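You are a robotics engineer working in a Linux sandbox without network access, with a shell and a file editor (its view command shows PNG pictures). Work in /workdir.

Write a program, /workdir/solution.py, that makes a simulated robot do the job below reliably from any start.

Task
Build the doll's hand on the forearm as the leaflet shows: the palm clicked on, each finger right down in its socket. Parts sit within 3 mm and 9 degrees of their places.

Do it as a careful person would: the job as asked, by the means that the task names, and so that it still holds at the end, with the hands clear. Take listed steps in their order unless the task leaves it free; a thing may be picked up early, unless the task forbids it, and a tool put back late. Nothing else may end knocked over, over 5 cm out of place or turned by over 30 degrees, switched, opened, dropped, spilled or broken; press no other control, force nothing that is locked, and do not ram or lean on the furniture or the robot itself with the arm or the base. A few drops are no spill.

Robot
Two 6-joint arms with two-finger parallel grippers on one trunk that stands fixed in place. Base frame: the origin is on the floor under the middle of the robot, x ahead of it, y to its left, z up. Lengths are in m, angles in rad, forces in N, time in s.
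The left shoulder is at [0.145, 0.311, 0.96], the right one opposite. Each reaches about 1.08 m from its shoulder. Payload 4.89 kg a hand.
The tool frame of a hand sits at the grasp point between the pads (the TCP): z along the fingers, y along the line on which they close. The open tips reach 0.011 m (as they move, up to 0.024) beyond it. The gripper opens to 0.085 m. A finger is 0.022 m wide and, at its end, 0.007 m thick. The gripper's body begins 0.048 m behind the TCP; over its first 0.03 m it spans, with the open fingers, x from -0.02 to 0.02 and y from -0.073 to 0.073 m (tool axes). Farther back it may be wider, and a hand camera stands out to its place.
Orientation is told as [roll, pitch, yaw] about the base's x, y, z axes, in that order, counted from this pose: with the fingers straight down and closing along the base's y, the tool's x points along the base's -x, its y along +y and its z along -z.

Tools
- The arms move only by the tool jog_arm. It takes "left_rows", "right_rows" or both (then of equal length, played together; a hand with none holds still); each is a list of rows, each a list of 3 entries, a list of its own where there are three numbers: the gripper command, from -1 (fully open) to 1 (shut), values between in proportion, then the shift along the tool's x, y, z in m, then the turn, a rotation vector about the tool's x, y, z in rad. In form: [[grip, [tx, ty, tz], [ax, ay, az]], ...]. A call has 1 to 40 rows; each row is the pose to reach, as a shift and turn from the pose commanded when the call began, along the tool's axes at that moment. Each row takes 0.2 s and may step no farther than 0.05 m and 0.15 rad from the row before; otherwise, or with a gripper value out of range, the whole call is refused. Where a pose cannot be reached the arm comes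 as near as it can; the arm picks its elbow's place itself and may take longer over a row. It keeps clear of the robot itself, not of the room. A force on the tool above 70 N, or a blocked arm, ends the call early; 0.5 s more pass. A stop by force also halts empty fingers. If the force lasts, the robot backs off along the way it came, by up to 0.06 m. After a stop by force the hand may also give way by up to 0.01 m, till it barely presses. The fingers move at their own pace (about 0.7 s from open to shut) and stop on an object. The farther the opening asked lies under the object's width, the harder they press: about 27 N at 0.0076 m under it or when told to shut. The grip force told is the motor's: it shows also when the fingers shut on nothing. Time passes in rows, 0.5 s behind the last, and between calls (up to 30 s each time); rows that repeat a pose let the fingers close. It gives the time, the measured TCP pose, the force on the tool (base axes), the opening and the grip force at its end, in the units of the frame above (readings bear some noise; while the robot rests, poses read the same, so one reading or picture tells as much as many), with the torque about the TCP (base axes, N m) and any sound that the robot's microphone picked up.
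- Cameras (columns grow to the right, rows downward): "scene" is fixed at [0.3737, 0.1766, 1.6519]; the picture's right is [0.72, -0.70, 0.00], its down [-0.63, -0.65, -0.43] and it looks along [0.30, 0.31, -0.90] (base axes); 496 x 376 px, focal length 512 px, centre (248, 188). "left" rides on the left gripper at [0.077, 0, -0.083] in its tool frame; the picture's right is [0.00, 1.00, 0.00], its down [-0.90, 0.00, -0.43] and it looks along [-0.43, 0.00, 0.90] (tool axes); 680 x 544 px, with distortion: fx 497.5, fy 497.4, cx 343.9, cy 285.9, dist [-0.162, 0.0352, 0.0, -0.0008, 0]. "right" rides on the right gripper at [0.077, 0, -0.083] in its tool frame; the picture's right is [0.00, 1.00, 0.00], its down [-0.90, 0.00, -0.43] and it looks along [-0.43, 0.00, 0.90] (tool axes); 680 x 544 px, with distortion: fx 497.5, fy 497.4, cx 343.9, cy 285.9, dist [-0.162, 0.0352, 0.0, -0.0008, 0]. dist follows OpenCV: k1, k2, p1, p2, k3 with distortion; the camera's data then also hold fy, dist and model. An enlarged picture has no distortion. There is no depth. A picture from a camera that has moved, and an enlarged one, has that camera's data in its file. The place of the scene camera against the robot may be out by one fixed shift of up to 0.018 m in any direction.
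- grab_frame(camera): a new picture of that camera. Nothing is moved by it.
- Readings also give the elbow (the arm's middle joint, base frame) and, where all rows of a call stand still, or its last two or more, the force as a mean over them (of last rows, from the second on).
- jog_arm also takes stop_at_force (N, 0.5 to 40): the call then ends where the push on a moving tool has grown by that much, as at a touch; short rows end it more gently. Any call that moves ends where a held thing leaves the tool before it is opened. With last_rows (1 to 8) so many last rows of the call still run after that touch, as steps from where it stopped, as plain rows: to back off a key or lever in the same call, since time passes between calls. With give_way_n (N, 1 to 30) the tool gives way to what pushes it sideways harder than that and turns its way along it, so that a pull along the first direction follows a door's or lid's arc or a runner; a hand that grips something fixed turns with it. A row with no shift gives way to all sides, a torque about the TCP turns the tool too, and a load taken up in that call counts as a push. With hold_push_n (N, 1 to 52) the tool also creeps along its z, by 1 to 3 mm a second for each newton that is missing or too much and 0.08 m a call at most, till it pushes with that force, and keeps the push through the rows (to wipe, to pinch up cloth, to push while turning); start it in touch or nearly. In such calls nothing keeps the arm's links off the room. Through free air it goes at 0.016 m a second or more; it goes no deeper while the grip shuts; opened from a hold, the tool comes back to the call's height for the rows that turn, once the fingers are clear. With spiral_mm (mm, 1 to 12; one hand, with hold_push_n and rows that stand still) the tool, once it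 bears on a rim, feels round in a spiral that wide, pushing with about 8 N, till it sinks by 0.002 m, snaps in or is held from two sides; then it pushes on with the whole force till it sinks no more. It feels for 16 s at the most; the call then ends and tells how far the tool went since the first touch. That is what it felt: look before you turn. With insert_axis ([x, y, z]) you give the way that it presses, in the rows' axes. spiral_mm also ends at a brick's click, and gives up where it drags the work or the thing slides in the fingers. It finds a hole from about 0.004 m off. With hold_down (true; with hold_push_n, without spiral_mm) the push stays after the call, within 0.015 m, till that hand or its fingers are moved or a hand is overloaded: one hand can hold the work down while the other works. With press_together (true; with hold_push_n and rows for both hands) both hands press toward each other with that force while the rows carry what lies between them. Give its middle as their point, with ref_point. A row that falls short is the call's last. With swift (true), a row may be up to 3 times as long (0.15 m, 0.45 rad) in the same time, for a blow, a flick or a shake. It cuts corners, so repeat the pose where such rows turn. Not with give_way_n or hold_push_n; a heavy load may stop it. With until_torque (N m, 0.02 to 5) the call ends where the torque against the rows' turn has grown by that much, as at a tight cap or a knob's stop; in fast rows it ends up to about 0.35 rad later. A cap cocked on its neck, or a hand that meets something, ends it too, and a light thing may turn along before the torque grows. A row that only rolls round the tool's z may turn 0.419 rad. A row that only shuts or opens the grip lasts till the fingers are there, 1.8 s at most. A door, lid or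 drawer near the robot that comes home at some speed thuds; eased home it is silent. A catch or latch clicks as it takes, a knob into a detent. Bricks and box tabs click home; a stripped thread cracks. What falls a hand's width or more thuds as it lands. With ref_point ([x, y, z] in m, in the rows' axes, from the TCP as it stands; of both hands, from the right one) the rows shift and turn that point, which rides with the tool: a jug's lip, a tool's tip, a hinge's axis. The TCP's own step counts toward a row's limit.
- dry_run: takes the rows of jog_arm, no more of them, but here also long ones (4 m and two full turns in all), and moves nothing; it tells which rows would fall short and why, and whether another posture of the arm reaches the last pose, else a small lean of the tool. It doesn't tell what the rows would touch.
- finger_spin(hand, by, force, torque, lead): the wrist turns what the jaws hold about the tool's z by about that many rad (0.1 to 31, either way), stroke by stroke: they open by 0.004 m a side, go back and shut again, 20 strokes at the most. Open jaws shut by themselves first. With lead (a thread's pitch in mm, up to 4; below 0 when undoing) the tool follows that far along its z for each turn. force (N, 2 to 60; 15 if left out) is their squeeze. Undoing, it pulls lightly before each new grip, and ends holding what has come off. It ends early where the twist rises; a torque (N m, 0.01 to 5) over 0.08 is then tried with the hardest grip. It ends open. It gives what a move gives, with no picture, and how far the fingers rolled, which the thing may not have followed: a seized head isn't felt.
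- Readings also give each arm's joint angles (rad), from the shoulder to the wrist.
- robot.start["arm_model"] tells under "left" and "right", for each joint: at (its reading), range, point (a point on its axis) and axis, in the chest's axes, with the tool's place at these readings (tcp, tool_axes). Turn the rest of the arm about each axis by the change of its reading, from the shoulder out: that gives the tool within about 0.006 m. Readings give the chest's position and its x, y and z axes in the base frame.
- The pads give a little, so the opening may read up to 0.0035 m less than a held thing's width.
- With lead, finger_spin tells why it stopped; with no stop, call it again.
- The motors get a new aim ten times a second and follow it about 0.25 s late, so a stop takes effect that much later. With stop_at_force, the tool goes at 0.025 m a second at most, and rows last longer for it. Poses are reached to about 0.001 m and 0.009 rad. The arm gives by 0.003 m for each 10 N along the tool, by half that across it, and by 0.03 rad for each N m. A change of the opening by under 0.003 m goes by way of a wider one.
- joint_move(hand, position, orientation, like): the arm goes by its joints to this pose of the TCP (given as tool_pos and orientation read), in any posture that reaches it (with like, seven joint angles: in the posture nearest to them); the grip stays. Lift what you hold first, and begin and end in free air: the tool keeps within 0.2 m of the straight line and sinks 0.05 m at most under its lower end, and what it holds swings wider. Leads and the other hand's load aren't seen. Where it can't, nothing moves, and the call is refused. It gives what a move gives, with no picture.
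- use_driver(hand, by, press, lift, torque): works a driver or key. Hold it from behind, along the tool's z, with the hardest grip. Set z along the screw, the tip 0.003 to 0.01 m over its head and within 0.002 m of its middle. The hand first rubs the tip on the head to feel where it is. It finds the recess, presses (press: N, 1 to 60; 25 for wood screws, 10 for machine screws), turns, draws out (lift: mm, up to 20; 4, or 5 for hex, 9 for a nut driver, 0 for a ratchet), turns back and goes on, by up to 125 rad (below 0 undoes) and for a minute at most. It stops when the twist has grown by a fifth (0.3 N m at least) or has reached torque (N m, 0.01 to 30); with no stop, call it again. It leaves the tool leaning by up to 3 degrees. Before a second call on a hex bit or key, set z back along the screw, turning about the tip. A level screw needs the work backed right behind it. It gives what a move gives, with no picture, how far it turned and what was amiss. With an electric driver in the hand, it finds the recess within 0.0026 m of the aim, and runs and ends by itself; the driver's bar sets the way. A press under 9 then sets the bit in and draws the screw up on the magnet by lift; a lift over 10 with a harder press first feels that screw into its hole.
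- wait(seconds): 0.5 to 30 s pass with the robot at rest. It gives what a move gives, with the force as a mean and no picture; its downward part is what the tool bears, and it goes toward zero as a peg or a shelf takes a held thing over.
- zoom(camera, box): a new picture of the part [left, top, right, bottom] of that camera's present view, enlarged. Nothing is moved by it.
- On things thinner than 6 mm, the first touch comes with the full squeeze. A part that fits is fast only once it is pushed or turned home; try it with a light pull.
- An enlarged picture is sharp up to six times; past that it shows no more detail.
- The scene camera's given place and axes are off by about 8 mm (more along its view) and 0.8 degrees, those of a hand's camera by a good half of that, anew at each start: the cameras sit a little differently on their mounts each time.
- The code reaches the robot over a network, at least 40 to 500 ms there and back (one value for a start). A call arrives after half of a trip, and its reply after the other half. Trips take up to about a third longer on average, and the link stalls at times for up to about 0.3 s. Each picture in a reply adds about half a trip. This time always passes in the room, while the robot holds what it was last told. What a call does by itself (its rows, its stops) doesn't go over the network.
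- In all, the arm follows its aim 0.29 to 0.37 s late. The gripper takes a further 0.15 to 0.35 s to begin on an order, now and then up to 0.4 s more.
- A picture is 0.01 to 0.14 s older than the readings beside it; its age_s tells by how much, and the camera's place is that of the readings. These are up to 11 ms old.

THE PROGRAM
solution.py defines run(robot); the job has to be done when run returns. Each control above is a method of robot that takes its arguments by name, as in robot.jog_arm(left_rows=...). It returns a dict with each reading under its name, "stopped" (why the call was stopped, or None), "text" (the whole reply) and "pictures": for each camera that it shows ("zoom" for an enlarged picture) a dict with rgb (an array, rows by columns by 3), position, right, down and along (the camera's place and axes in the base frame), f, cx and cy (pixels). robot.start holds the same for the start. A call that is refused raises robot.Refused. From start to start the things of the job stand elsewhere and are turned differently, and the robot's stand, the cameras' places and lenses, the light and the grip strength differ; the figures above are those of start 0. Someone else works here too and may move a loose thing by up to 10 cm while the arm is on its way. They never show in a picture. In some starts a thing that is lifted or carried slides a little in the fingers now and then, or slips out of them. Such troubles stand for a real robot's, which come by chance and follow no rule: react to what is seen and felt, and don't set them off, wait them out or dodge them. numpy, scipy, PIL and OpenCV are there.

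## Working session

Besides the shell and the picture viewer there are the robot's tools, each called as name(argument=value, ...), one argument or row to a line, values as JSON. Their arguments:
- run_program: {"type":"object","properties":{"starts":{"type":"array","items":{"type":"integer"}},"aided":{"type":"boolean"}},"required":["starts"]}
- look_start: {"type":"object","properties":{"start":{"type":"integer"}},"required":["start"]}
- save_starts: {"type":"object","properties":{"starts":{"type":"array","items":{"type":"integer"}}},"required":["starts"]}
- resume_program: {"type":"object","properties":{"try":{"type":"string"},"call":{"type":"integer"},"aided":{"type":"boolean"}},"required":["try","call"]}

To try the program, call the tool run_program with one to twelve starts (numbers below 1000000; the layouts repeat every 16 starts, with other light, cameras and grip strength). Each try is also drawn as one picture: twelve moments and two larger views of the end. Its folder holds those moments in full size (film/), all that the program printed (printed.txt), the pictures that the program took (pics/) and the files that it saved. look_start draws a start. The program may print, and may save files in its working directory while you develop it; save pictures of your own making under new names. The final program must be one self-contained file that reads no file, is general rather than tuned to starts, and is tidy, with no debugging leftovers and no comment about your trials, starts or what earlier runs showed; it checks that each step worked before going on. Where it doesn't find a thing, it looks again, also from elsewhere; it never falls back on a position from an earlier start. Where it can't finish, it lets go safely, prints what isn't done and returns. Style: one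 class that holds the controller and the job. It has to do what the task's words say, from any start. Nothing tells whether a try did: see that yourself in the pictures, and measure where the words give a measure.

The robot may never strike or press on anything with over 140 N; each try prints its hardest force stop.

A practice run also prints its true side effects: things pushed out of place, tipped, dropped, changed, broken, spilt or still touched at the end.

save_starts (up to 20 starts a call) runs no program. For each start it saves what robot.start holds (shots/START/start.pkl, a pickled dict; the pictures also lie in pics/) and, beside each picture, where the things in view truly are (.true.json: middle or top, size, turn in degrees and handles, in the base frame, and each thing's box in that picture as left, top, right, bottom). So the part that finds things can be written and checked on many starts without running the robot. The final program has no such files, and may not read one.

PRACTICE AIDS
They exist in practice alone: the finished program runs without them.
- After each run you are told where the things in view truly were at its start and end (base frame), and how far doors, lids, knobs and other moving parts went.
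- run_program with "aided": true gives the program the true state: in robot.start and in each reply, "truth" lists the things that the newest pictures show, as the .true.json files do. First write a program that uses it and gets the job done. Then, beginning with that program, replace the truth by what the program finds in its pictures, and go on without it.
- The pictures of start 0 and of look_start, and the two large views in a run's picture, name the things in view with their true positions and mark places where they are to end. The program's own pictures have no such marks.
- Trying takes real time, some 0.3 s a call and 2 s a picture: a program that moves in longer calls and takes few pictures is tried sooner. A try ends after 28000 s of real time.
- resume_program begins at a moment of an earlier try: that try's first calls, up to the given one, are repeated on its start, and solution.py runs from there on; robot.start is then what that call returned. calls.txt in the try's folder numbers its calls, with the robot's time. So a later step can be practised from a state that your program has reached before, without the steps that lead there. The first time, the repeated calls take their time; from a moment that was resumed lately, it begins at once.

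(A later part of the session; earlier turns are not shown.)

```bash
cd /workdir/dev; sed -n 420,830p core.py
```

```text
        return picture

    def balance(self, picture):
        """Takes the camera's colour cast from the bench, the commonest warm and bright colour in the picture."""
        warm = (picture.u > 0.05) & (picture.v > 0.08) & (picture.light > np.percentile(picture.light, 60))
        counts = np.histogram2d(picture.u[warm], picture.v[warm], 100, [[0, 1], [0, 1]])[0]
        peak = np.unravel_index(cv2.GaussianBlur(counts, (0, 0), 2).argmax(), counts.shape)
        self.tint = (peak[0] + 0.5) / 100 - 0.14, (peak[1] + 0.5) / 100 - 0.22

    def colour_map(self, picture, colour):
        """How much each pixel has a colour. Any colour without a hue stands for what is not wood."""
        if colour not in picture.maps:
            u, v = picture.u - self.tint[0], picture.v - self.tint[1]
            if colour in HUES:
                hue, spread, faint, full = HUES[colour]
                off = np.abs(wrap(np.arctan2(v, u) - hue * DEG)) / DEG
                found = ramp(off, 1.25 * spread, 0.75 * spread) * ramp(np.hypot(u, v), faint, full)
            elif colour == 'board':
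                found = ramp(u + v, 0.3, 0.58) * ramp(v, 0.75, 0.6)
            elif colour == 'brass':
                found = ramp(u + v, -0.1, 0.35)
            else:
                found = ramp(u + v, 0.34, 0.1) * ramp(np.hypot(u, v), 0.5, 0.35)
            picture.maps[colour] = found.astype(np.float32)
        return picture.maps[colour]

    def on_plane(self, picture, pixel, height):
        eye = self.camera(picture)
        ray = eye[:3, :3] @ np.r_[(pixel - picture.centre) / picture.f, 1]
        return eye[:3, 3] + ray * (height - eye[2, 3]) / min(ray[2], -0.1)

    def spots(self, picture, item, height, count=6):
        """Places at the given height where a patch like that of the thing stands out, best first."""
        rows, columns = picture.light.shape
        corners = np.array([self.on_plane(picture, np.array(c), height)[:2] for c in product((0, columns), (0, rows))])
        eye = self.camera(picture)
        low, high = (np.clip(c, eye[:2, 3] - 0.9, eye[:2, 3] + 0.9) for c in (corners.min(0), corners.max(0)))
        inner, outer, clear = item.radii
        cell = max(outer * MM / 8, (eye[2, 3] - height) / picture.f)
        lens = np.array([[picture.f, 0, picture.centre[0]], [0, picture.f, picture.centre[1]], [0, 0, 1]])
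        warp = lens @ (inv(eye) @ shift(*low, height))[:3, [0, 1, 3]] * [cell, cell, 1]
        flat = cv2.warpPerspective(self.colour_map(picture, item.colour) * ~picture.hidden, warp,
                                   tuple(((high - low) / cell).astype(int) + 1), flags=cv2.INTER_LINEAR | cv2.WARP_INVERSE_MAP)
        size = int(1.3 * clear * MM / cell) + 1
        radius = np.hypot(*np.mgrid[-size:size + 1, -size:size + 1]) * cell / MM
        flat = cv2.morphologyEx(flat, cv2.MORPH_TOPHAT, (radius <= outer).astype(np.uint8))
        patch = (radius >= inner) & (radius <= outer)
        around = (radius < 0.75 * inner) | (radius >= clear) & (radius <= 1.3 * clear)
        score = cv2.filter2D(flat, -1, patch / patch.sum() - around / around.sum(), borderType=cv2.BORDER_CONSTANT)
        found = []
        while len(found) < count and score.max() > 0.12:
            row, column = np.unravel_index(score.argmax(), score.shape)
            found.append(np.r_[low + cell * np.array([column, row]), height])
            cv2.circle(score, (int(column), int(row)), int(0.7 * size), 0, -1)
        return found

    # Fitting shapes to pictures

    def outline(self, picture, shape, pose):
        """Visible points along the outlines of a shape: for each piece the points, pixels and outward directions."""
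        view = inv(self.camera(picture)) @ pose
        hulls = []
        for part in shape:
            seen = apply(view, part.points)
            middle = seen.mean(0)
            if seen[:, 2].min() < 0.02 or part.kind == 'face' and view[:3, :3] @ part.axis @ middle > -0.25 * norm(middle):
                continue
            pixels = picture.centre + picture.f * seen[:, :2] / seen[:, 2:]
            order = cv2.convexHull(pixels.astype(np.float32), returnPoints=False).ravel()
            order = np.r_[order, order[0]]
            sides = np.diff(pixels[order], axis=0)
            lengths = norm(sides, axis=1) + 1e-9
            hulls.append(SimpleNamespace(part=part, depth=middle[2], points=part.points[order], pixels=pixels[order],
                                         lengths=lengths, normals=sides[:, ::-1] * [1, -1] / lengths[:, None]))
        for hull in hulls:
            run = np.r_[0, np.cumsum(hull.lengths)]
            count = int(np.clip(run[-1] * hull.depth / picture.f / (0.8 * MM), 16, 64))
            at = (np.arange(count) + 0.5) * run[-1] / count
            side = np.searchsorted(run, at) - 1
            share = ((at - run[side]) / hull.lengths[side])[:, None]
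            points = hull.points[side] * (1 - share) + hull.points[side + 1] * share
            pixels = self.pixels(picture, apply(pose, points))
            keep, hole = self.shows(picture, apply(pose, points)), hull.part.kind == 'hole'
            for other in hulls:
                if other is not hull and other.part.kind == hull.part.kind != 'face':
                    inside = (pixels @ other.normals.T - (other.pixels[:-1] * other.normals).sum(1)).max(1) < 1
                    blends_in = other.part.colour == hull.part.colour and (hull.part.colour in HUES or not hole)
                    if other.depth < hull.depth or blends_in:
                        keep &= inside == hole
            if keep.any():
                yield hull.part.colour, points[keep], pixels[keep], hull.normals[side[keep]] * (-1 if hole else 1)

    def edges(self, picture, shape, pose, reach):
        """Matches the outline with edges within reach. Rows: point, normal of the edge's plane of sight, strength."""
        blur = max(1.5, 0.25 * reach * picture.f / max((inv(self.camera(picture)) @ pose)[2, 3], 0.05))
        taps = np.arange(-21, 22) / 3
        tried = taps[9:-9]
        gap = taps[:, None] - tried
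        inner, outer = (np.maximum(sign * gap, 0) * np.exp(-gap ** 2 / 2) for sign in (-1, 1))
        inner, outer = inner / inner.sum(0), outer / outer.sum(0)
        rows = [np.zeros((0, 7))]
        for colour, points, pixels, normals in self.outline(picture, shape, pose):
            lines = (pixels[:, None] + normals[:, None] * (taps * blur)[:, None]).astype(np.float32)
            hue, light = (cv2.remap(image, lines, None, cv2.INTER_LINEAR, borderMode=cv2.BORDER_REPLICATE)
                          for image in (self.colour_map(picture, colour), picture.light))
            step = hue @ (inner - outer)
            strength = np.maximum(step, 0)
            if colour not in HUES:
                strength += 0.4 * (hue @ inner) * (step > -0.2) * ramp(np.abs(light @ (inner - outer)), 0, 0.4)
            best = (strength * (1 - 0.02 * tried ** 2)).argmax(1)
            found = pixels + normals * (tried[best] * blur)[:, None]
            planes = np.c_[normals, -(normals * (found - picture.centre)).sum(1) / picture.f]
            strength = ramp(strength[np.arange(len(best)), best], 0.12, 0.5) * (best > 0) * (best < len(tried) - 1)
            rows.append(np.c_[points, planes / norm(planes, axis=1)[:, None], strength])
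        return np.vstack(rows)

    def fit(self, pictures, shape, guess, slack, axes, reaches=(4, 2.5, 1.5, 0.8, 0.8), start=None):
        """Moves a shape onto its edges in the pictures. Gives the share of its outline that was found, and its pose.

        slack says how far the guess may be out, in mm and degrees, along and about the given axes.
        """
        stiffness = 1 / (np.array(slack) * [MM, MM, MM, DEG, DEG, DEG]) ** 2
        pose = guess if start is None else start
        moved = inv(axes) @ pose @ inv(guess) @ axes
        move = np.r_[moved[:3, 3], rotvec(moved)]
        for reach in reaches:
            rows = [(self.edges(p, shape, pose, reach * MM), inv(axes) @ self.camera(p), p.f) for p in pictures]
            points = apply(inv(axes) @ guess, np.vstack([r[:, :3] for r, _, _ in rows]))
            planes = np.vstack([r[:, 3:6] @ eye[:3, :3].T for r, eye, _ in rows])
            eyes = np.vstack([np.tile(eye[:3, 3], (len(r), 1)) for r, eye, _ in rows])
            noise = np.concatenate([np.full(len(r), max(0.25 * reach * MM, 0.7 * norm(eye[:3, 3]) / f)) for r, eye, f in rows])
            strength = np.concatenate([r[:, 6] for r, _, _ in rows])
            if len(strength) < 10:
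                return 0.0, guess
            for _ in range(3):
                turned = apply(turn(*move[3:]), points)
                errors = (planes * (turned + move[:3] - eyes)).sum(1)
                slopes = np.c_[planes, np.cross(turned, planes)]
                weights = 0.3 * strength / (noise ** 2 + errors ** 2)
                move = move - np.linalg.solve(slopes.T * weights @ slopes + np.diag(stiffness),
                                              slopes.T @ (weights * errors) + stiffness * move)
            pose = axes @ shift(*move[:3]) @ turn(*move[3:]) @ inv(axes) @ guess
        return float((strength * np.exp(-0.5 * (errors / (1.5 * noise)) ** 2)).sum() / max(len(strength), 30)), pose

    def refit(self, item, pictures, slack):
        """Fits a thing where it is believed to be."""
        return self.fit(pictures, item.shape, item.pose, slack, shift(*apply(item.pose, item.middle)),
                        np.geomspace(4, item.coarseness, 5))

    def anchors(self, item, pictures, height):
        """Where the middle of a thing may be. Two pictures give the height as well."""
        if len(pictures) == 1:
            return self.spots(pictures[0], item, height)
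        found = []
        eyes = [self.camera(picture)[:3, 3] for picture in pictures]
        for pair in product(*(self.spots(picture, item, height) for picture in pictures)):
            rays = np.subtract(pair, eyes)
            ends = eyes + rays * np.linalg.lstsq(rays.T * [1, -1], eyes[1] - eyes[0], rcond=None)[0][:, None]
            if norm(ends[0] - ends[1]) < 0.5 * item.radii[1] * MM + 2 * MM and -0.06 < ends[0, 2] - height < 0.2:
                found.append(ends.mean(0))
        return found

    def stands_out(self, item, picture, pose):
        """From 0 to 1, how plainly a thing at a pose is in view, filled with its colour and surrounded by another."""
        own = [p for p in item.shape if p.colour == item.colour]
        filled = self.cover(picture, [apply(pose, p.points) for p in own if p.kind == 'solid'])
        if item is self.cuff or item is self.ring:
            filled &= ~np.logical_and(*(self.cover(picture, [apply(pose, p.points)]) for p in own if p.kind == 'hole'))
        elif pose[:3, 2] @ (self.camera(picture) - pose)[:3, 3] < 0:
            filled &= ~self.cover(picture, [apply(pose, p.points) for p in item.shape if p.kind == 'solid' and p.colour != item.colour])
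        band = int(0.25 * np.sqrt(filled.sum())) + 3
        around = cv2.blur(filled * np.uint8(255), (band, band)) > 0
        colour, free = self.colour_map(picture, item.colour), ~picture.hidden
        inside, outside = (colour[where & free].sum() / (1 + (where & free).sum()) for where in (filled, around & ~filled))
        return ramp(inside - outside, 0.1, 0.45) * ramp(self.shows(picture, apply(pose, item.skin)).mean(), 0.3, 0.7)

    def match(self, item, pictures, anchor, rests):
        """Tries every way in which a thing may lie at a place. Gives the best score and its pose."""
        reaches = np.geomspace(max(4, item.radii[1] / 2), item.coarseness, 7)
        slab = item.colour == 'board'
        height_slack = 0.3 if slab else (8 if item is self.stand else 3) * len(pictures) ** 2
        trials = []
        for rest, tilt in rests:
            middle = anchor
            if len(pictures) == 1 and not slab:
                height = self.bench + 5 * MM + (item.middle - item.skin) @ rest[2, :3]
                middle = self.on_plane(pictures[0], self.pixels(pictures[0], anchor), height.max())
            guess = shift(*middle - apply(rest, item.middle)) @ rest
            problem = pictures, item.shape, guess, (30, 30, height_slack, tilt, tilt, 30), shift(*middle)
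            trials.append((0, guess, problem, 0.04 * (tilt < 5)))
        for stage, count in ((reaches[:3], 5 + len(rests) // 4), (reaches[2:5], 5)):
            trials = [(*self.fit(*problem, stage, start), problem, bonus) for _, start, problem, bonus in trials]
            trials = sorted(trials, key=lambda trial: -trial[0] - 3 * trial[3])[:count]
        best = 0, None
        for _, start, problem, bonus in trials:
            quality, pose = self.fit(*problem, reaches[4:], start)
            if not bonus and quality > 0.7 * max(best[0], GOOD_FIT):
                tips = [problem[4] @ spin @ turn(0.3, 0, 0) @ inv(problem[4] @ spin) @ pose for spin in spins(4)]
                quality, pose = max([(quality, pose)] + [self.fit(*problem, reaches[3:], tip) for tip in tips], key=first)
            if quality + bonus > best[0]:
                score = (quality + bonus) * max(self.stands_out(item, picture, pose) for picture in pictures)
                best = max(best, (score, pose), key=first)
        return best

    def worth_a_look(self, item, place):
        """Whether a place is near the stand, not in the air, and has not been searched for the thing in vain.

        Of the two wooden slabs, the rack is the one that fingers were seen standing in.
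        """
        if item.colour == 'board':
            return (self.rack.last_seen is not None and norm(place - self.rack.last_seen) < 0.1) == (item is self.rack)
        away, height = norm((place - self.stand.pose[:3, 3])[:2]), place[2] - self.bench
        return (away < 0.4 and -0.01 < height and (height < 0.07 or away < 0.08)
                and all(norm((place - lead)[:2]) > 0.025 for lead in item.false_leads))

    def detect(self, item, pictures, near=None, least=GOOD_FIT):
        """Tries a thing on each likely patch. Gives the best pose, or None. Ring and tang must beat each other."""
        rests = item.rests + ([(self.seat(item), 10)] if near is not None else [])
        rival = {'ring': self.tang, 'tang': self.ring}.get(item.name)
        best = least, None
        for anchor in self.anchors(item, pictures[:1] if item.colour == 'board' else pictures, self.bench + item.middle[2]):
            if item is self.stand or self.worth_a_look(item, anchor) and (near is None or norm(anchor - near) < 0.06):
                score, pose = self.match(item, pictures, anchor, rests)
                if (score > best[0] and not all(self.in_clutter(picture, item, pose) for picture in pictures)
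                        and not (rival and self.match(rival, pictures, anchor, rival.rests)[0] > score)):
                    best = score, pose
        return best[1]

    def settled(self, part, pose):
        """A round part's pose with its y level; squared up, and laid on the bench or a slab, if it nearly is so."""
        heading, tilt = np.arctan2(pose[1, 2], pose[0, 2]), np.arccos(np.clip(pose[2, 2], -1, 1))
        if part.kind == 'hoop' and tilt > np.pi / 2:
            heading, tilt = heading + np.pi, np.pi - tilt
        square = np.round(tilt / (np.pi / 2)) * np.pi / 2
        rest = turn(0, 0, heading) @ turn(0, square if abs(tilt - square) < (12 if part.kind == 'hoop' else 3.5) * DEG else tilt, 0)
        pose = shift(*apply(pose, part.middle) - apply(rest, part.middle)) @ rest
        gap = min(self.bench + MM * np.array([0, 8, 20, 25]) - apply(pose, part.skin)[:, 2].min(), key=abs)
        return shift(0, 0, gap) @ pose if abs(gap) < 3 * MM and (part.kind == 'hoop' or tilt > 0.3) else pose

    # What is where

    def seat(self, part):
        return self.stand.pose @ part.seat

    def clouds(self, without=None):
        """Surface points of every thing whose place is known."""
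        return [apply(self.seat(item) if item.done else item.pose, item.skin)
                for item in (self.stand, self.board, self.tang, self.rack, *self.parts)
                if item is not without and (item.done or item.pose is not None)]

    def behind_parts(self, pictures, *shown):
        """The pictures with the held part and the built ones left out, except those to be shown."""
        bodies = [apply(self.seat(part), part.skin) for part in self.parts if part.done and part not in shown]
        if self.held:
            bodies.append(apply(self.tool @ self.held.pose, self.held.part.skin))
        return [self.hide(picture, bodies) for picture in pictures]

    def on_bench(self, picture):
        """The picture for finding loose parts: without the stand, and with large things that are not wood marked as clutter."""
        base, *bodies = [p.points for p in self.stand.shape[1:]] + [block(19, 0.5, 5, 19) + [0, -35 * MM, 0]]
        if self.cuff.done:
            bodies.append(apply(self.cuff.seat, self.cuff.skin))
        picture = self.hide(picture, [apply(self.stand.pose, body) for body in bodies])
        base, plain = self.cover(picture, [apply(self.stand.pose, base)]), self.colour_map(picture, 'plain')
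        if (base & (plain > 0.5)).any():
            paler = ramp(picture.light - np.percentile(picture.light[base & (plain > 0.5)], 40), 0.2, 0.45)
            plain = np.where(base, plain * paler, plain).astype(np.float32)
        size = 0.04 * picture.f / norm(self.on_plane(picture, picture.centre, self.bench) - picture.frame[:3, 3])
        foreign = cv2.blur(np.maximum(plain, self.colour_map(picture, 'teal')) * ~base, (int(size),) * 2) > 0.5
        core = cv2.distanceTransform(foreign.astype(np.uint8), cv2.DIST_L2, 3) > size
        picture.clutter = cv2.distanceTransform((~core).astype(np.uint8), cv2.DIST_L2, 3) < 1.1 * size
        picture.maps = {**picture.maps, 'plain': plain * ~picture.clutter}
        return picture

    def in_clutter(self, picture, item, pose):
        body = apply(pose, item.skin)
        pixel = self.pixels(picture, np.r_[body[:, :2].mean(0), body[:, 2].min()]).astype(int)[::-1]
        return picture.clutter[tuple(np.clip(pixel, 0, np.array(picture.clutter.shape) - 1))]

    def clear_sight(self, tool, point, without=None):
        """From 0 to 1, how well the camera sees past the known things to a point."""
        ray = (tool @ self.camera_on_tool)[:3, 3] - point
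        offsets = np.vstack([point + [0, 1, 0.1]] + self.clouds(without)) - point
        offsets = offsets[offsets[:, 2] > 5 * MM]
        along = offsets @ ray / norm(ray)
        return min((norm(offsets - np.outer(along, ray / norm(ray)), axis=1) / (0.012 + 0.1 * np.abs(along))).min(), 1)

    def track_stand(self, pictures, slack=4, guesses=()):
        """Refits the stand with the palm on it, if that is built. Tells whether it is about where it was."""
        shape = self.stand.shape
        if self.palm.done:
            shape = shape[:2] + palm_shape(self.palm.seat)
        pictures, slacks = self.behind_parts(pictures, self.palm), (slack, slack, 0.02, 0.01, 0.01, slack)
        quality, pose = max((self.fit(pictures, shape, guess, slacks, guess, np.geomspace(reach, 0.7, 7))
                             for guess in (self.stand.pose, *guesses) for reach in (2.5, 2 * slack)), key=first)
        if quality > GOOD_FIT:
            self.stand.pose = pose
        return quality > GOOD_FIT

    def look_twice(self, point, distance, zoom, part=None):
        """Two pictures of a point from where the least is in the way, a little apart: to both sides of a lying finger."""
        heading, pairs = self.posture(shift(*point) @ DOWN)[0][0], []
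        lying = part in self.fingers and abs(part.pose[2, 2]) < 0.7
        for lean, yaw in product((0.35, 0.05, -0.2), (0, -1.3, 1.3)):
            along = np.arctan2(part.pose[1, 2], part.pose[0, 2]) if lying else heading + yaw
            side = apply(turn(0, 0, along), [0, 0.2 * distance, 0])
            pairs.append([self.view(point + offset, distance, lean, yaw) for offset in (side, -side)])
        pair = max(pairs, key=lambda pair: round(5 * min(self.clear_sight(tool, point, part) for tool in pair)))
        pictures = []
        for tool in sorted(pair, key=lambda tool: norm((tool - self.tool)[:3, 3])):
            self.fly(tool)
            pictures.append(self.snap(point, zoom))
        return pictures

    def places(self, likely, spacing, radius):
        """Places on the bench to look at, the nearest to the likely place first."""
        centre = self.stand.pose if self.stand.pose is not None else shift(*likely)
        steps = spacing * np.arange(-2, 3)
        grid = [apply(centre, [x, y, 0]) for x, y in product(steps, steps[1:-1]) if np.hypot(x, y) < radius]
        grid = [np.r_[place[:2], self.bench] for place in [likely] + sorted(grid, key=lambda place: norm((place - likely)[:2]))]
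        return [place for place in grid if 0.3 < norm((place - self.shoulder)[:2]) < 1.05]

    def find_stand(self):
        """Finds the stand by its teal sleeve: first where the scene camera shows that colour, then all around."""
        self.mount, self.stand.pose = np.eye(4), None
        scene = self.develop(self.robot.grab_frame(camera='scene')['pictures']['scene'])
        self.balance(scene)
        hints = self.spots(scene, self.stand, self.bench + self.stand.middle[2], 3)
        hints = [hint for hint in hints if 0.35 < norm((hint - self.shoulder)[:2]) < 0.95]
        for place in hints + self.places(self.shoulder + [0.6, -0.1, 0], 0.25, 0.4):
            pictures = self.look_twice(place, 0.42, 1.2)
            self.balance(pictures[0])
            self.stand.pose = self.detect(self.stand, pictures)
            if self.stand.pose is not None:
                self.bench = self.stand.pose[2, 3]
                return
        raise Setback('the stand is nowhere to be seen')

    def calibrate(self):
        """Looks at the stand from several sides and solves for its pose and the seat of the camera on the hand."""
        pictures, rows = [], []
        top = apply(self.stand.pose, [0, 0, 0.085])
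        for distance, lean, yaw in ((0.24, 0.1, 0), (0.2, 0.1, -1.2), (0.22, 0.75, -1.2), (0.2, 0.75, 1.2), (0.22, 0.1, 1.2)):
            self.fly(self.view(top, distance, lean, yaw))
            pictures.append(self.snap(top - [0, 0, 0.02], 2.4))
            for miss in [(0, 0, 0), (0.015, 0, 0), (-0.015, 0, 0), (0, 0.015, 0), (0, -0.015, 0)]:
                quality, pose = self.fit(pictures[-1:], self.stand.shape, shift(*miss) @ self.stand.pose, (15, 15, 15, 1, 1, 3),
                                         shift(*top), (16, 10, 7, 4, 2.5, 1.5, 0.8, 0.8))
                if quality > GOOD_FIT:
                    break
            else:
                raise Setback('the stand has moved')
            rows.append(self.edges(pictures[-1], self.stand.shape, pose, 0.8 * MM))

        def poses(x):
            return self.mount @ shift(*x[:3]) @ turn(*x[3:6]), shift(*x[6:9]) @ upright @ turn(0, 0, x[9])

        def misses(x):
            mount, stand = poses(x)
            return np.concatenate([np.sqrt(r[:, 6]) * (r[:, 3:6] * apply(inv(p.frame @ mount) @ stand, r[:, :3])).sum(1)
                                   for p, r in zip(pictures, rows)]) / MM

        for _ in range(2):
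            upright = shift(*self.stand.pose[:3, 3]) @ turn(0, 0, np.arctan2(self.stand.pose[1, 0], self.stand.pose[0, 0]))
            self.mount, self.stand.pose = poses(least_squares(misses, np.zeros(10), loss='soft_l1', f_scale=0.15, x_scale=MM).x)
            rows = [self.edges(picture, self.stand.shape, self.stand.pose, 0.8 * MM) for picture in pictures]
        if min(self.fit([p], self.stand.shape, self.stand.pose, [0.01] * 6, shift(*top), [0.8])[0] for p in pictures) < 0.35:
            raise Setback('the views of the stand do not agree')
        self.bench = self.stand.pose[2, 3]

    def front_yaw(self):
        """The turn from the arm's heading at which the camera faces the stand's front."""
        return wrap(np.arctan2(self.stand.pose[1, 1], self.stand.pose[0, 1]) - self.posture(self.stand.pose @ DOWN)[0][0])

    def find_front(self):
        """Turns the stand's frame so that the side with the brass plate is its -y."""
        if abs(self.front_yaw()) > np.pi / 2:
            self.stand.pose = self.stand.pose @ turn(0, 0, np.pi)
        for _ in range(2):
            self.fly(self.view(apply(self.stand.pose, [0, 0, 0.06]), 0.28, 0.85, np.clip(self.front_yaw(), -2.4, 2.4)))
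            picture = self.snap(apply(self.stand.pose, [0, 0, 0.045]), 2.5)
            if not self.track_stand([picture]):
                raise Setback('the stand has moved')
            face = MM * np.array([[(x, -35, z) for x in range(-40, 41)] for z in range(7, 17)])
            pixels = self.pixels(picture, apply(self.stand.pose, face)).astype(np.float32)
            light = cv2.remap(picture.light, pixels, None, cv2.INTER_LINEAR)
            if light[:, 23:58].std() > 0.05 + 2 * min(light[:, :15].std(), light[:, -15:].std()):
                return
            self.stand.pose = self.stand.pose @ turn(0, 0, np.pi)
        raise Setback('the FRONT plate is not to be seen')

    def follow_stand(self):
        """Finds the stand again after it was moved."""
        before = self.stand.pose
        for place in self.places(before[:3, 3], 0.12, 0.13):
            self.fly(self.view(place + [0.04, 0, 0.05], 0.36))
            picture = self.snap(place + [0, 0, 0.05], 1.4)
            guesses = [shift(*(spot - before[:3, 3])[:2], 0) @ before @ turn(0, 0, angle * DEG) for angle in (0, 25, -25, 50, -50)
                       for spot in self.spots(picture, self.stand, self.bench + self.stand.middle[2])]
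            if self.track_stand([picture], 8, guesses):
                return
        raise Setback('the stand is nowhere to be seen')

    def take_stock(self, pictures, without=None):
        """Brings the places of the loose things up to date, the plainest first so that none is taken for another."""
        known = [without] if without and without.pose is not None else []
        pictures = [self.on_bench(picture) for picture in self.behind_parts(pictures)]
        for item in (*self.fingers, self.board, self.rack, self.cuff, self.palm, self.tang, self.ring):
            slab = item.colour == 'board'
            if not item.done and item is not without:
                bodies = [apply(other.pose, p.points) for other in known + slab * [self.stand] for p in other.shape
```

```bash
cd /workdir/dev; sed -n 830,1271p core.py
```

```text
                bodies = [apply(other.pose, p.points) for other in known + slab * [self.stand] for p in other.shape
                          if slab or p.colour != 'board']
                views = [self.hide(picture, bodies) for picture in pictures]
                if item.pose is not None and np.mean([self.shows(p, apply(item.pose, item.skin)) for p in views]) > 0.6:
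                    slack = (5, 5, 0.1, 0.1, 0.1, 3) if slab else (5, 5, len(views) ** 2, 2, 2, 5)
                    quality, pose = self.refit(item, views, slack)
                    item.pose = pose if quality > 0.8 * GOOD_FIT and self.worth_a_look(item, apply(pose, item.middle)) else None
                if item.pose is None:
                    item.pose = self.detect(item, views)
                if item.pose is not None:
                    known.append(item)
            if item in self.fingers and item.pose is not None and item.pose[2, 2] > 0.99 and item.pose[2, 3] < self.bench + 0.02:
                self.rack.last_seen = item.pose[:3, 3]

    def inspect(self, part, point):
        """Takes a close look at a place from two sides and tells whether the part is there."""
        pictures = self.look_twice(point, 0.28, 2.5, part)
        part.pose = self.detect(part, [self.on_bench(picture) for picture in pictures], near=point)
        self.take_stock(pictures, without=part)
        if part.pose is None:
            part.false_leads.append(point)
            return False
        if part is not self.palm:
            part.pose = self.settled(part, part.pose)
        part.last_seen = apply(part.pose, part.middle)
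        return True

    def locate(self, part):
        """Finds a part: where it was last seen, else on sweeps of the bench from several sides."""
        if part.pose is not None and self.inspect(part, apply(part.pose, part.middle)):
            return
        likely = part.last_seen
        if likely is None:
            likely = apply(self.stand.pose, [-0.12 if part.kind == 'finger' else 0.14, 0.04, 0])
        for lean, yaw, least in ((0.35, 0, 0.4), (0, 0, 0.3), (0.35, -1.3, 0.2), (0.35, 1.3, 0.2)):
            for place in self.places(likely, 0.17, 0.4):
                self.fly(self.view(place, 0.38, lean, yaw))
                self.overview = picture = self.snap(place, 1.4)
                self.take_stock([picture])
                for _ in range(4):
                    if part.pose is None:
                        part.pose = self.detect(part, self.behind_parts([self.on_bench(picture)]), least=least)
                    if part.pose is None:
                        break
                    if self.inspect(part, apply(part.pose, part.middle)):
                        return
            part.false_leads = []
        raise GiveUp(f'the {part.name} is nowhere to be seen')

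    # Planning

    def crowding(self, tool, grip, obstacles, way):
        """The cost of little room around the gripper, on its way to a tool pose and when it leaves along a way."""
        room = grip.leeway + 4 * (apply(tool, grip.corners)[:, 2].min() - self.bench)
        back, out = tool @ shift(0, 0, -grip.run_in), shift(*way / 2) @ tool
        for pose in (tool, (tool + back) / 2, shift(*way) @ tool, *(shift(0, 0, up) @ low for up in (0, 0.035, 0.07, 0.1, 0.13) for low in (out, back))):
            if room < MM:
                return np.inf
            x, y, z = pose[:3, :3].T @ obstacles.T - (pose[:3, 3] @ pose[:3, :3])[:, None]
            near = (z < 0.03) & (np.abs(y) < 0.085) & (np.abs(x) < np.where(z > -0.07, 0.03, 0.115))
            points = np.array([x[near], np.abs(y[near]), z[near]])
            low, high = grip.boxes[:, 0, :, None] - points, points - grip.boxes[:, 1, :, None]
            high[:, 2] = 4 * high[:, 2] + grip.leeway
            room = np.maximum(low, high).max(1).min(initial=room)
        return 8 * ramp(room, 6 * MM, 0) ** 2 if room >= MM else np.inf

    def cheapest(self, poses, extra, grip, obstacles, limit):
        """Of several poses of a part, the one that is easiest to reach with a grip: (cost, pose), or (limit, None)."""
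        tools = [pose @ grip.pose for pose in poses]
        costs = [self.effort(tool) for tool in tools]
        best = limit, None
        for i in np.argsort(costs):
            if costs[i] < best[0]:
                back = tools[i] @ shift(0, 0, -grip.run_in)
                cost = costs[i] + extra(tools[i]) + 0.1 * (self.effort(back) + self.effort(self.overhead(back, self.bench + 0.26)))
                if cost < best[0]:
                    cost += self.crowding(tools[i], grip, obstacles, self.way_out(poses[i], grip))
                    best = min(best, (cost, poses[i]), key=first)
        return best

    def way_out(self, pose, grip):
        """Twice the shift that frees a held part: along its axis, straight up, or back along a long run-in."""
        if grip.run_in > 0.05 and pose[2, 3] < self.bench + 0.06:
            return -2 * grip.run_in * (pose @ grip.pose)[:3, 2]
        return 0.04 * (pose[:3, 2] if pose[2, 2] > 0.3 else np.array([0, 0, 1]))

    def plan(self, part):
        """The cheapest grasp that takes a part and seats it, or else lays it down in a way that was not yet tried."""
        obstacles = np.vstack(self.clouds(part))
        starts = [part.pose @ spin for spin in part.turns]
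        if part.kind == 'hoop' and part.pose[2, 2] < 0.5:
            starts += [start @ shift(*2 * part.middle) @ DOWN for start in starts]
        seats = [self.seat(part) @ spin for spin in part.turns]

        def tried(tool):
            return sum(6 * ramp(norm(tool - failed), 0.8, 0) for failed in self.failed_grasps)

        def askew(tool):
            return 0 if part is self.cuff else 1.5 * (1 - tool[:2, 0] @ self.stand.pose[:2, 0])

        berths = self.berths(part, obstacles)
        options = [(None, seats)] + [(lie, self.resting_places(part, part.lies[lie], berths))
                                     for lie in range(len(part.lies)) if lie not in part.lain]
        for manner in MANNERS:
            usable = [SimpleNamespace(**vars(grip) | manner) for grip in sorted(part.grips, key=lambda grip: grip.cost)]
            for lie, goals in options:
                least, best, tested, usable = np.inf, None, usable, []
                for grip in takewhile(lambda grip: grip.cost < least, tested):
                    take, start = self.cheapest(starts, tried, grip, obstacles, least - grip.cost)
                    if start is not None:
                        usable.append(grip)
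                        put, goal = self.cheapest(goals, askew, grip, obstacles, least - grip.cost - take)
                        if goal is not None:
                            least = grip.cost + take + put
                            best = SimpleNamespace(grip=grip, start=start, goal=goal, lie=lie,
                                                   awkward=take > 2.5 or manner is not MANNERS[0])
                if best:
                    return best
        part.lain = []
        return None

    def is_bare(self, place):
        """Whether the latest overview shows nothing but bright, wooden bench around a place."""
        picture, disc = self.overview, place + lathe((40, 0), (27, 0), (14, 0))
        if not self.shows(picture, disc).all():
            return False
        wood = self.colour_map(picture, 'plain') < 0.6
        bright = picture.light > np.percentile(picture.light[::8, ::8][wood[::8, ::8]], 80) - 0.5
        return (wood & bright)[tuple(self.pixels(picture, disc).astype(int).T[::-1])].all()

    def berths(self, part, obstacles):
        """Frames on free spots of the bench, board and rack, with x toward the side from which the gripper can lean in."""
        spots = [apply(self.stand.pose @ spin, [radius, 0, 0]) for spin in spins(24) for radius in (0.1, 0.13, 0.16)]
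        spots = [spot for spot in spots if self.is_bare(spot)] + [np.r_[apply(part.pose, part.middle)[:2], self.bench]]
        for slab, places in ((self.board, (-45, -15, 15, 45)), (self.rack, (-30, 0, 30))):
            if slab.pose is not None:
                spots += [apply(slab.pose, slab.middle + [0, y * MM, 0]) for y in places]
        leaning = grips(15, 40, (1,), leans=[45], off_centre=False)[0]
        ranked = [self.cheapest([shift(*spot) @ spin for spin in spins(24)], lambda tool: 0, leaning, obstacles, np.inf) for spot in spots
                  if norm((obstacles[obstacles[:, 2] > spot[2] + 3 * MM] - spot)[:, :2], axis=1).min() > 0.035]
        return [frame for _, frame in sorted(ranked, key=first)[:8] if frame is not None]

    @staticmethod
    def resting_places(part, lies, berths):
        """Poses on the berths for a part that must be set down and taken anew, its top toward their open side."""
        places = []
        for rest in (spin @ lie for lie in lies for spin in spins(12)):
            if rest[0, 2] >= 0.99 * norm(rest[:2, 2]):
                body = apply(rest, part.skin)
                places += [berth @ shift(*-body[:, :2].mean(0), -body[:, 2].min()) @ rest for berth in berths]
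        return places

    # Handling a part

    def offset(self, part, pose):
        """Height over its seat, distance from the seat's axis and angle of a part at a pose."""
        error = inv(self.seat(part)) @ pose
        slant = norm(rotvec(error)) if part is self.palm else np.arccos(min(abs(error[2, 2]), 1))
        point = part.middle if part.kind == 'hoop' else np.array([0, 0, PEG * MM / 2])
        miss = apply(error, point) - point
        return miss[2], norm(miss[:2]), slant

    def sits(self, part):
        height, aside, slant = self.offset(part, part.pose)
        return (part.pressed or part.kind == 'hoop') and height < 2.8 * MM and aside < 2.5 * MM and slant < 11 * DEG

    def started(self, part):
        """Whether a part is so far in or on its seat that a push will bring it home."""
        if part.pose is None:
            return False
        height, aside, slant = self.offset(part, part.pose)
        return -4 * MM < height < part.entry - 2 * MM and aside < 3 * MM and slant < 11 * DEG

    def grasp(self, part, grip, start):
        """Checks the part's place from close by, goes down on it gently and shuts the gripper."""
        self.failed_grasps.append(start @ grip.pose)
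        self.set_opening(grip.opening, 1)
        self.fly(start @ grip.pose @ shift(0, 0, -grip.run_in))
        middle = apply(part.pose, part.middle)
        quality, pose = self.refit(part, [self.on_bench(self.snap(middle, 3))], (1.5, 1.5, 0.2, 0.2, 0.2, 2))
        if quality > 0.3 and norm(apply(pose, part.middle) - middle) < 4 * MM:
            start, part.pose = pose @ inv(part.pose) @ start, pose
        elif self.clear_sight(self.tool, middle, part) > 0.5:
            raise Setback(f'the {part.name} is not where it was')
        tool = start @ grip.pose
        self.creep(tool @ shift(0, 0, -0.03))
        self.creep(tool)
        self.set_opening(0, 4)
        if not -4 < self.opening - grip.width < max(2.5, 0.07 * grip.width):
            self.let_go(grip)
            raise Setback(f'the gripper missed the {part.name}')
        miss = (inv(self.tool) @ tool)[:3, 3] * [1, 0, 1]
        part.pressed = False
        self.held = SimpleNamespace(part=part, grip=grip, pose=shift(*miss) @ inv(grip.pose), taken=start)

    def let_go(self, grip):
        if self.held:
            self.held.part.pose, self.held.part.last_seen = self.tool @ self.held.pose, self.tool[:3, 3]
            self.held = None
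        self.set_opening(grip.opening)
        path = [self.aim @ shift(0, 0, -share * grip.run_in) for share in (0.3, 0.6, 0.9, 1.15, 1.3)]
        self.jog(path + path[-1:])
        self.grip = -1.0

    def lift(self):
        """Draws the held part clear of what it rests on; farther if that is the half-built hand."""
        share = 1.1 if self.held.taken[2, 3] > self.bench + 0.06 else 0.5
        self.move(shift(*share * self.way_out(self.held.taken, self.held.grip)) @ self.aim, 0.004)

    def track_held(self, picture):
        """Refits the held part, which may have slid between the pads."""
        part, pose = self.held.part, self.tool @ self.held.pose
        axes = self.tool @ shift(0, 0, 0.017)
        quality, pose = max((self.fit([picture], part.shape, pose, (0.05, 0.3, 4, 0.5, 2, 0.5) if part is self.palm else (0.05, 0.3, 4, 0.2, 0.2, 0.2), axes, (3, 2, 1.2, 0.8, 0.8),
                                      axes @ shift(0, 0, slid * MM) @ inv(axes) @ pose) for slid in (0, 4, 8)),
                            key=first)
        if quality > 0.3:
            self.held.pose = inv(self.tool) @ pose

    def holding_at(self, goal, height):
        """The tool pose that has the held part at a height over a goal."""
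        return goal @ shift(0, 0, height) @ inv(self.held.pose)

    def look_over_stand(self, goal):
        """From above, checks where the stand is and how the part lies in the hand."""
        for _ in range(3):
            (heading, _, _, roll), _ = self.posture(self.stand.pose @ self.holding_at(goal, 0))
            top = apply(self.stand.pose, [0, 0, 0.1])
            self.fly(self.view(top + apply(turn(0, 0, heading + roll), [0.05, 0, 0]), 0.2, 0.42, roll))
            picture = self.snap((top + apply(self.tool @ self.held.pose, self.held.part.middle)) / 2, 1.7)
            self.track_held(picture)
            if self.track_stand([picture]):
                return
            self.follow_stand()
        raise Setback('the stand is not to be seen past the held part')

    def push_home(self, goal):
        """Presses the held part toward its seat, and feels for the way in if it meets a rim. Tells whether it went in."""
        part, feel, self.sounds = self.held.part, {'give_way_n': 1}, ''
        for _ in range(2):
            self.jog([self.aim] * (40 if part.kind == 'hoop' else 28), hold_push_n=part.push,
                     insert_axis=(-self.held.pose[:3, 2]).tolist(), **feel)
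            height = (inv(self.stand.pose @ goal) @ self.tool @ self.held.pose)[2, 3]
            inside = height < part.entry - 4 * MM
            part.pressed = height < (8 if part.kind == 'hoop' else 2) * MM
            if 'snap' in self.sounds if part is self.palm else part.pressed:
                part.pressed = True
                return True
            feel = {} if inside and part.kind != 'hoop' else {'spiral_mm': 2.5}
        return inside

    def insert(self, goal):
        """Brings the held part over its seat, looks at both once more and puts it in."""
        part = self.held.part
        self.look_over_stand(goal)
        self.fly(self.holding_at(self.stand.pose @ goal, part.entry + 0.045))
        for attempt in range(3):
            self.creep(self.holding_at(self.stand.pose @ goal, part.entry + 7 * MM))
            picture = self.snap(apply(self.tool @ self.held.pose, part.middle / 2), 2.2)
            self.track_held(picture)
            in_view = self.shows(picture, apply(self.stand.pose @ goal, [(0, y, 0) for y in (-0.012, 0.012)])).any()
            if not self.track_stand([picture], 2) and (in_view or attempt):
                self.look_over_stand(goal)
                self.fly(self.holding_at(self.stand.pose @ goal, part.entry + 0.045))
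            self.creep(self.holding_at(self.stand.pose @ goal, part.entry + 3 * MM))
            if self.push_home(goal):
                return
        self.move(self.holding_at(self.stand.pose @ goal, part.entry + 0.03), 0.015)
        raise Setback(f'the {part.name} does not go in')

    def set_down(self, goal):
        """Lowers the held part onto a resting place and lets go."""
        def over(share):
            return shift(*share * self.way_out(goal, self.held.grip)) @ goal @ inv(self.held.pose)

        self.fly(over(0.75))
        self.track_held(self.snap(apply(self.tool @ self.held.pose, self.held.part.middle), 2.2))
        self.lower(over(-0.05))
        self.let_go(self.held.grip)

    def lower(self, target):
        self.move(target, 0.003, stop_at_force=4)

    def put_back(self):
        """Sets the held part down where it was taken, or else on whatever is below the hand."""
        grip = self.held.grip
        if not self.attempt(self.set_down, self.held.taken) and self.held:
            self.attempt(self.lower, shift(0, 0, self.bench - self.aim[2, 3]) @ self.aim)
            self.let_go(grip)

    @staticmethod
    def gap(item, points):
        """How far the nearest of some points is from the footprint of the stand or the rack."""
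        outside = np.abs(apply(inv(item.pose), points)[:, :2]) - item.skin.max(0)[:2]
        return norm(np.maximum(outside, 0), axis=1).min()

    def slide(self, item, part):
        """Slides the stand or the rack away from a part, but not far from its own place. Tells whether that could be done."""
        known = [other for other in (self.stand, self.board, self.tang, self.rack, *self.parts) if other.pose is not None and not other.done]
        riders = [other for other in known if self.gap(item, [apply(other.pose, other.middle)]) == 0]
        fixed = np.vstack([apply(other.pose, other.skin) for other in known if other not in riders])
        body = apply(part.pose, part.skin)

        def room(way):
            return 2 * self.gap(item, body - way) + self.gap(item, [body.mean(0) - way])

        ways = [0.037 * spin[:3, 0] - item.slid for spin in spins(24)]
        ways = [way for way in ways if self.gap(item, fixed - way) > min(MM, self.gap(item, fixed)) and room(way) > room(0) + 0.025]
        if not ways or part in riders:
            return False
        way = max(ways, key=room)
        obstacles = np.vstack([apply(item.pose, item.skin * [0.87, 0.87, 1]), *self.clouds(item), fixed - way / 2, fixed - way])
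        tools = [(item.pose @ grip.pose, grip) for grip in item.grips]
        cost, tool, grip = min(((grip.cost + self.effort(tool) + self.effort(shift(*way) @ tool)
                                 + self.crowding(tool, grip, obstacles, -0.08 * tool[:3, 2]), tool, grip)
                                for tool, grip in tools), key=first)
        if cost == np.inf:
            return False
        self.set_opening(grip.opening, 1)
        self.fly(tool @ shift(0, 0, -grip.run_in))
        self.creep(tool @ shift(0, 0, -0.015))
        self.creep(tool)
        self.set_opening(0, 4)
        if abs(self.opening - grip.width) < 4:
            self.move(shift(*way + [0, 0, MM]) @ tool, 0.004, rest=2, stop_at_force=25)
            way = (self.tool - tool)[:3, 3] * [1, 1, 0]
            item.slid = item.slid + way
            for rider in riders:
                rider.pose = shift(*way) @ rider.pose
        self.let_go(grip)
        self.follow_stand()
        return True

    def make_room(self, part):
        """Moves what is closest to a part that is hard to take where it lies. Tells whether anything was moved."""
        body = apply(part.pose, part.skin)
        near = [(self.gap(item, body) / wanted, item) for item, wanted in ((self.stand, 0.05), (self.rack, 0.025)) if item.pose is not None]
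        return any(self.slide(item, part) for share, item in sorted(near, key=first) if share < 1)

    def check(self, latest):
        """Looks at the hand from its flat side and marks which parts sit where they belong."""
        for _ in range(3):
            yaw = self.front_yaw()
            centre = apply(self.stand.pose, [0.008, 0, 0.125 if self.palm.done else 0.09])
            self.fly(self.view(centre, 0.26, 0.85, yaw if abs(yaw) < 1.8 else wrap(yaw + np.pi)))
            picture = self.snap(centre, 2.2)
            if self.track_stand([self.hide(picture, [apply(self.seat(latest), latest.skin)])]):
                break
            self.follow_stand()
        else:
            raise Setback('the stand is hard to make out')
        for part in self.parts:
            if part is latest or part.done and part not in (self.cuff, self.palm):
                seat = self.seat(part)
                pictures = self.behind_parts([picture], part, self.palm, self.cuff)
                problem = pictures, [p for p in part.shape if p.kind != 'hole'], seat, (0.7, 0.7, 5, 4, 4, 2), seat @ shift(0, 0, 6 * MM)
                quality, pose = max((self.fit(*problem, np.geomspace(4, part.coarseness, 5), seat @ shift(0, 0, height * MM))
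                                     for height in (0, 6, 12)), key=first)
                part.pose = pose if quality > 0.33 else None
                part.done = part.pose is not None and self.sits(part)

    def build(self, part):
        """One try at a part, from wherever it is."""
        if part.pressed or self.started(part) or part.pose is None and part.last_seen is not None:
            self.check(part)
        if not (part.done or part.colour == 'plain' and self.started(part)):
            self.locate(part)
            part.done = self.sits(part)
        if part.done:
            return
        plan = self.plan(part)
        if (plan is None or plan.awkward) and self.make_room(part):
            return
        if plan is None:
            raise Setback(f'there is no room to take the {part.name}')
        self.grasp(part, plan.grip, plan.start)
        if plan.lie is not None:
            self.lift()
            self.set_down(plan.goal)
            part.lain.append(plan.lie)
            return
        if self.started(part):
            self.push_home(inv(self.stand.pose) @ shift(*(self.seat(part) - plan.start)[:3, 3]) @ plan.start)
        else:
            self.lift()
            self.insert(inv(self.stand.pose) @ plan.goal)
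        self.let_go(plan.grip)
        self.check(part)

    def recover(self):
        """After a setback: puts back what is held and makes sure of the stand, with or without the palm on it."""
        if self.held:
            self.put_back()
        if not self.attempt(self.follow_stand):
            for part in self.parts[1:]:
                part.done = False
            self.follow_stand()

    def get_bearings(self):
        self.find_stand()
        self.calibrate()
        self.find_front()

    def attempt(self, step, *arguments):
        try:
            step(*arguments)
            return True
        except (Setback, self.robot.Refused) as trouble:
            print(f'Setback: {trouble}')
            return False

    def build_hand(self):
        self.park_right_arm()
        if not any(self.attempt(self.get_bearings) for _ in range(4)):
            raise GiveUp('the stand could not be made out')
        tries = {part.name: 0 for part in self.parts}
        while part := next((part for part in self.parts if not part.done), None):
            tries[part.name] += 1
            if self.knocks > 1:
                raise GiveUp('the arm keeps running into something')
            if tries[part.name] > 11:
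                raise GiveUp(f'the {part.name} could not be put in place')
            if tries[part.name] % 4 == 0 and part.pose is not None:
                part.false_leads, part.pose = [apply(part.pose, part.middle)], None
            if not self.attempt(self.build, part):
                self.attempt(self.recover)
            elif part.done:
                self.failed_grasps = []

    def run(self):
        try:
            self.build_hand()
            print('The hand is built.')
        except GiveUp as trouble:
            print(f'Stopped: {trouble}. Not done:', ', '.join(part.name for part in self.parts if not part.done))
        if self.held:
            self.attempt(self.put_back)
        self.attempt(self.move, shift(0, 0, 0.03) @ self.aloft(self.aim))


def run(robot):
    HandBuilder(robot).run()
```

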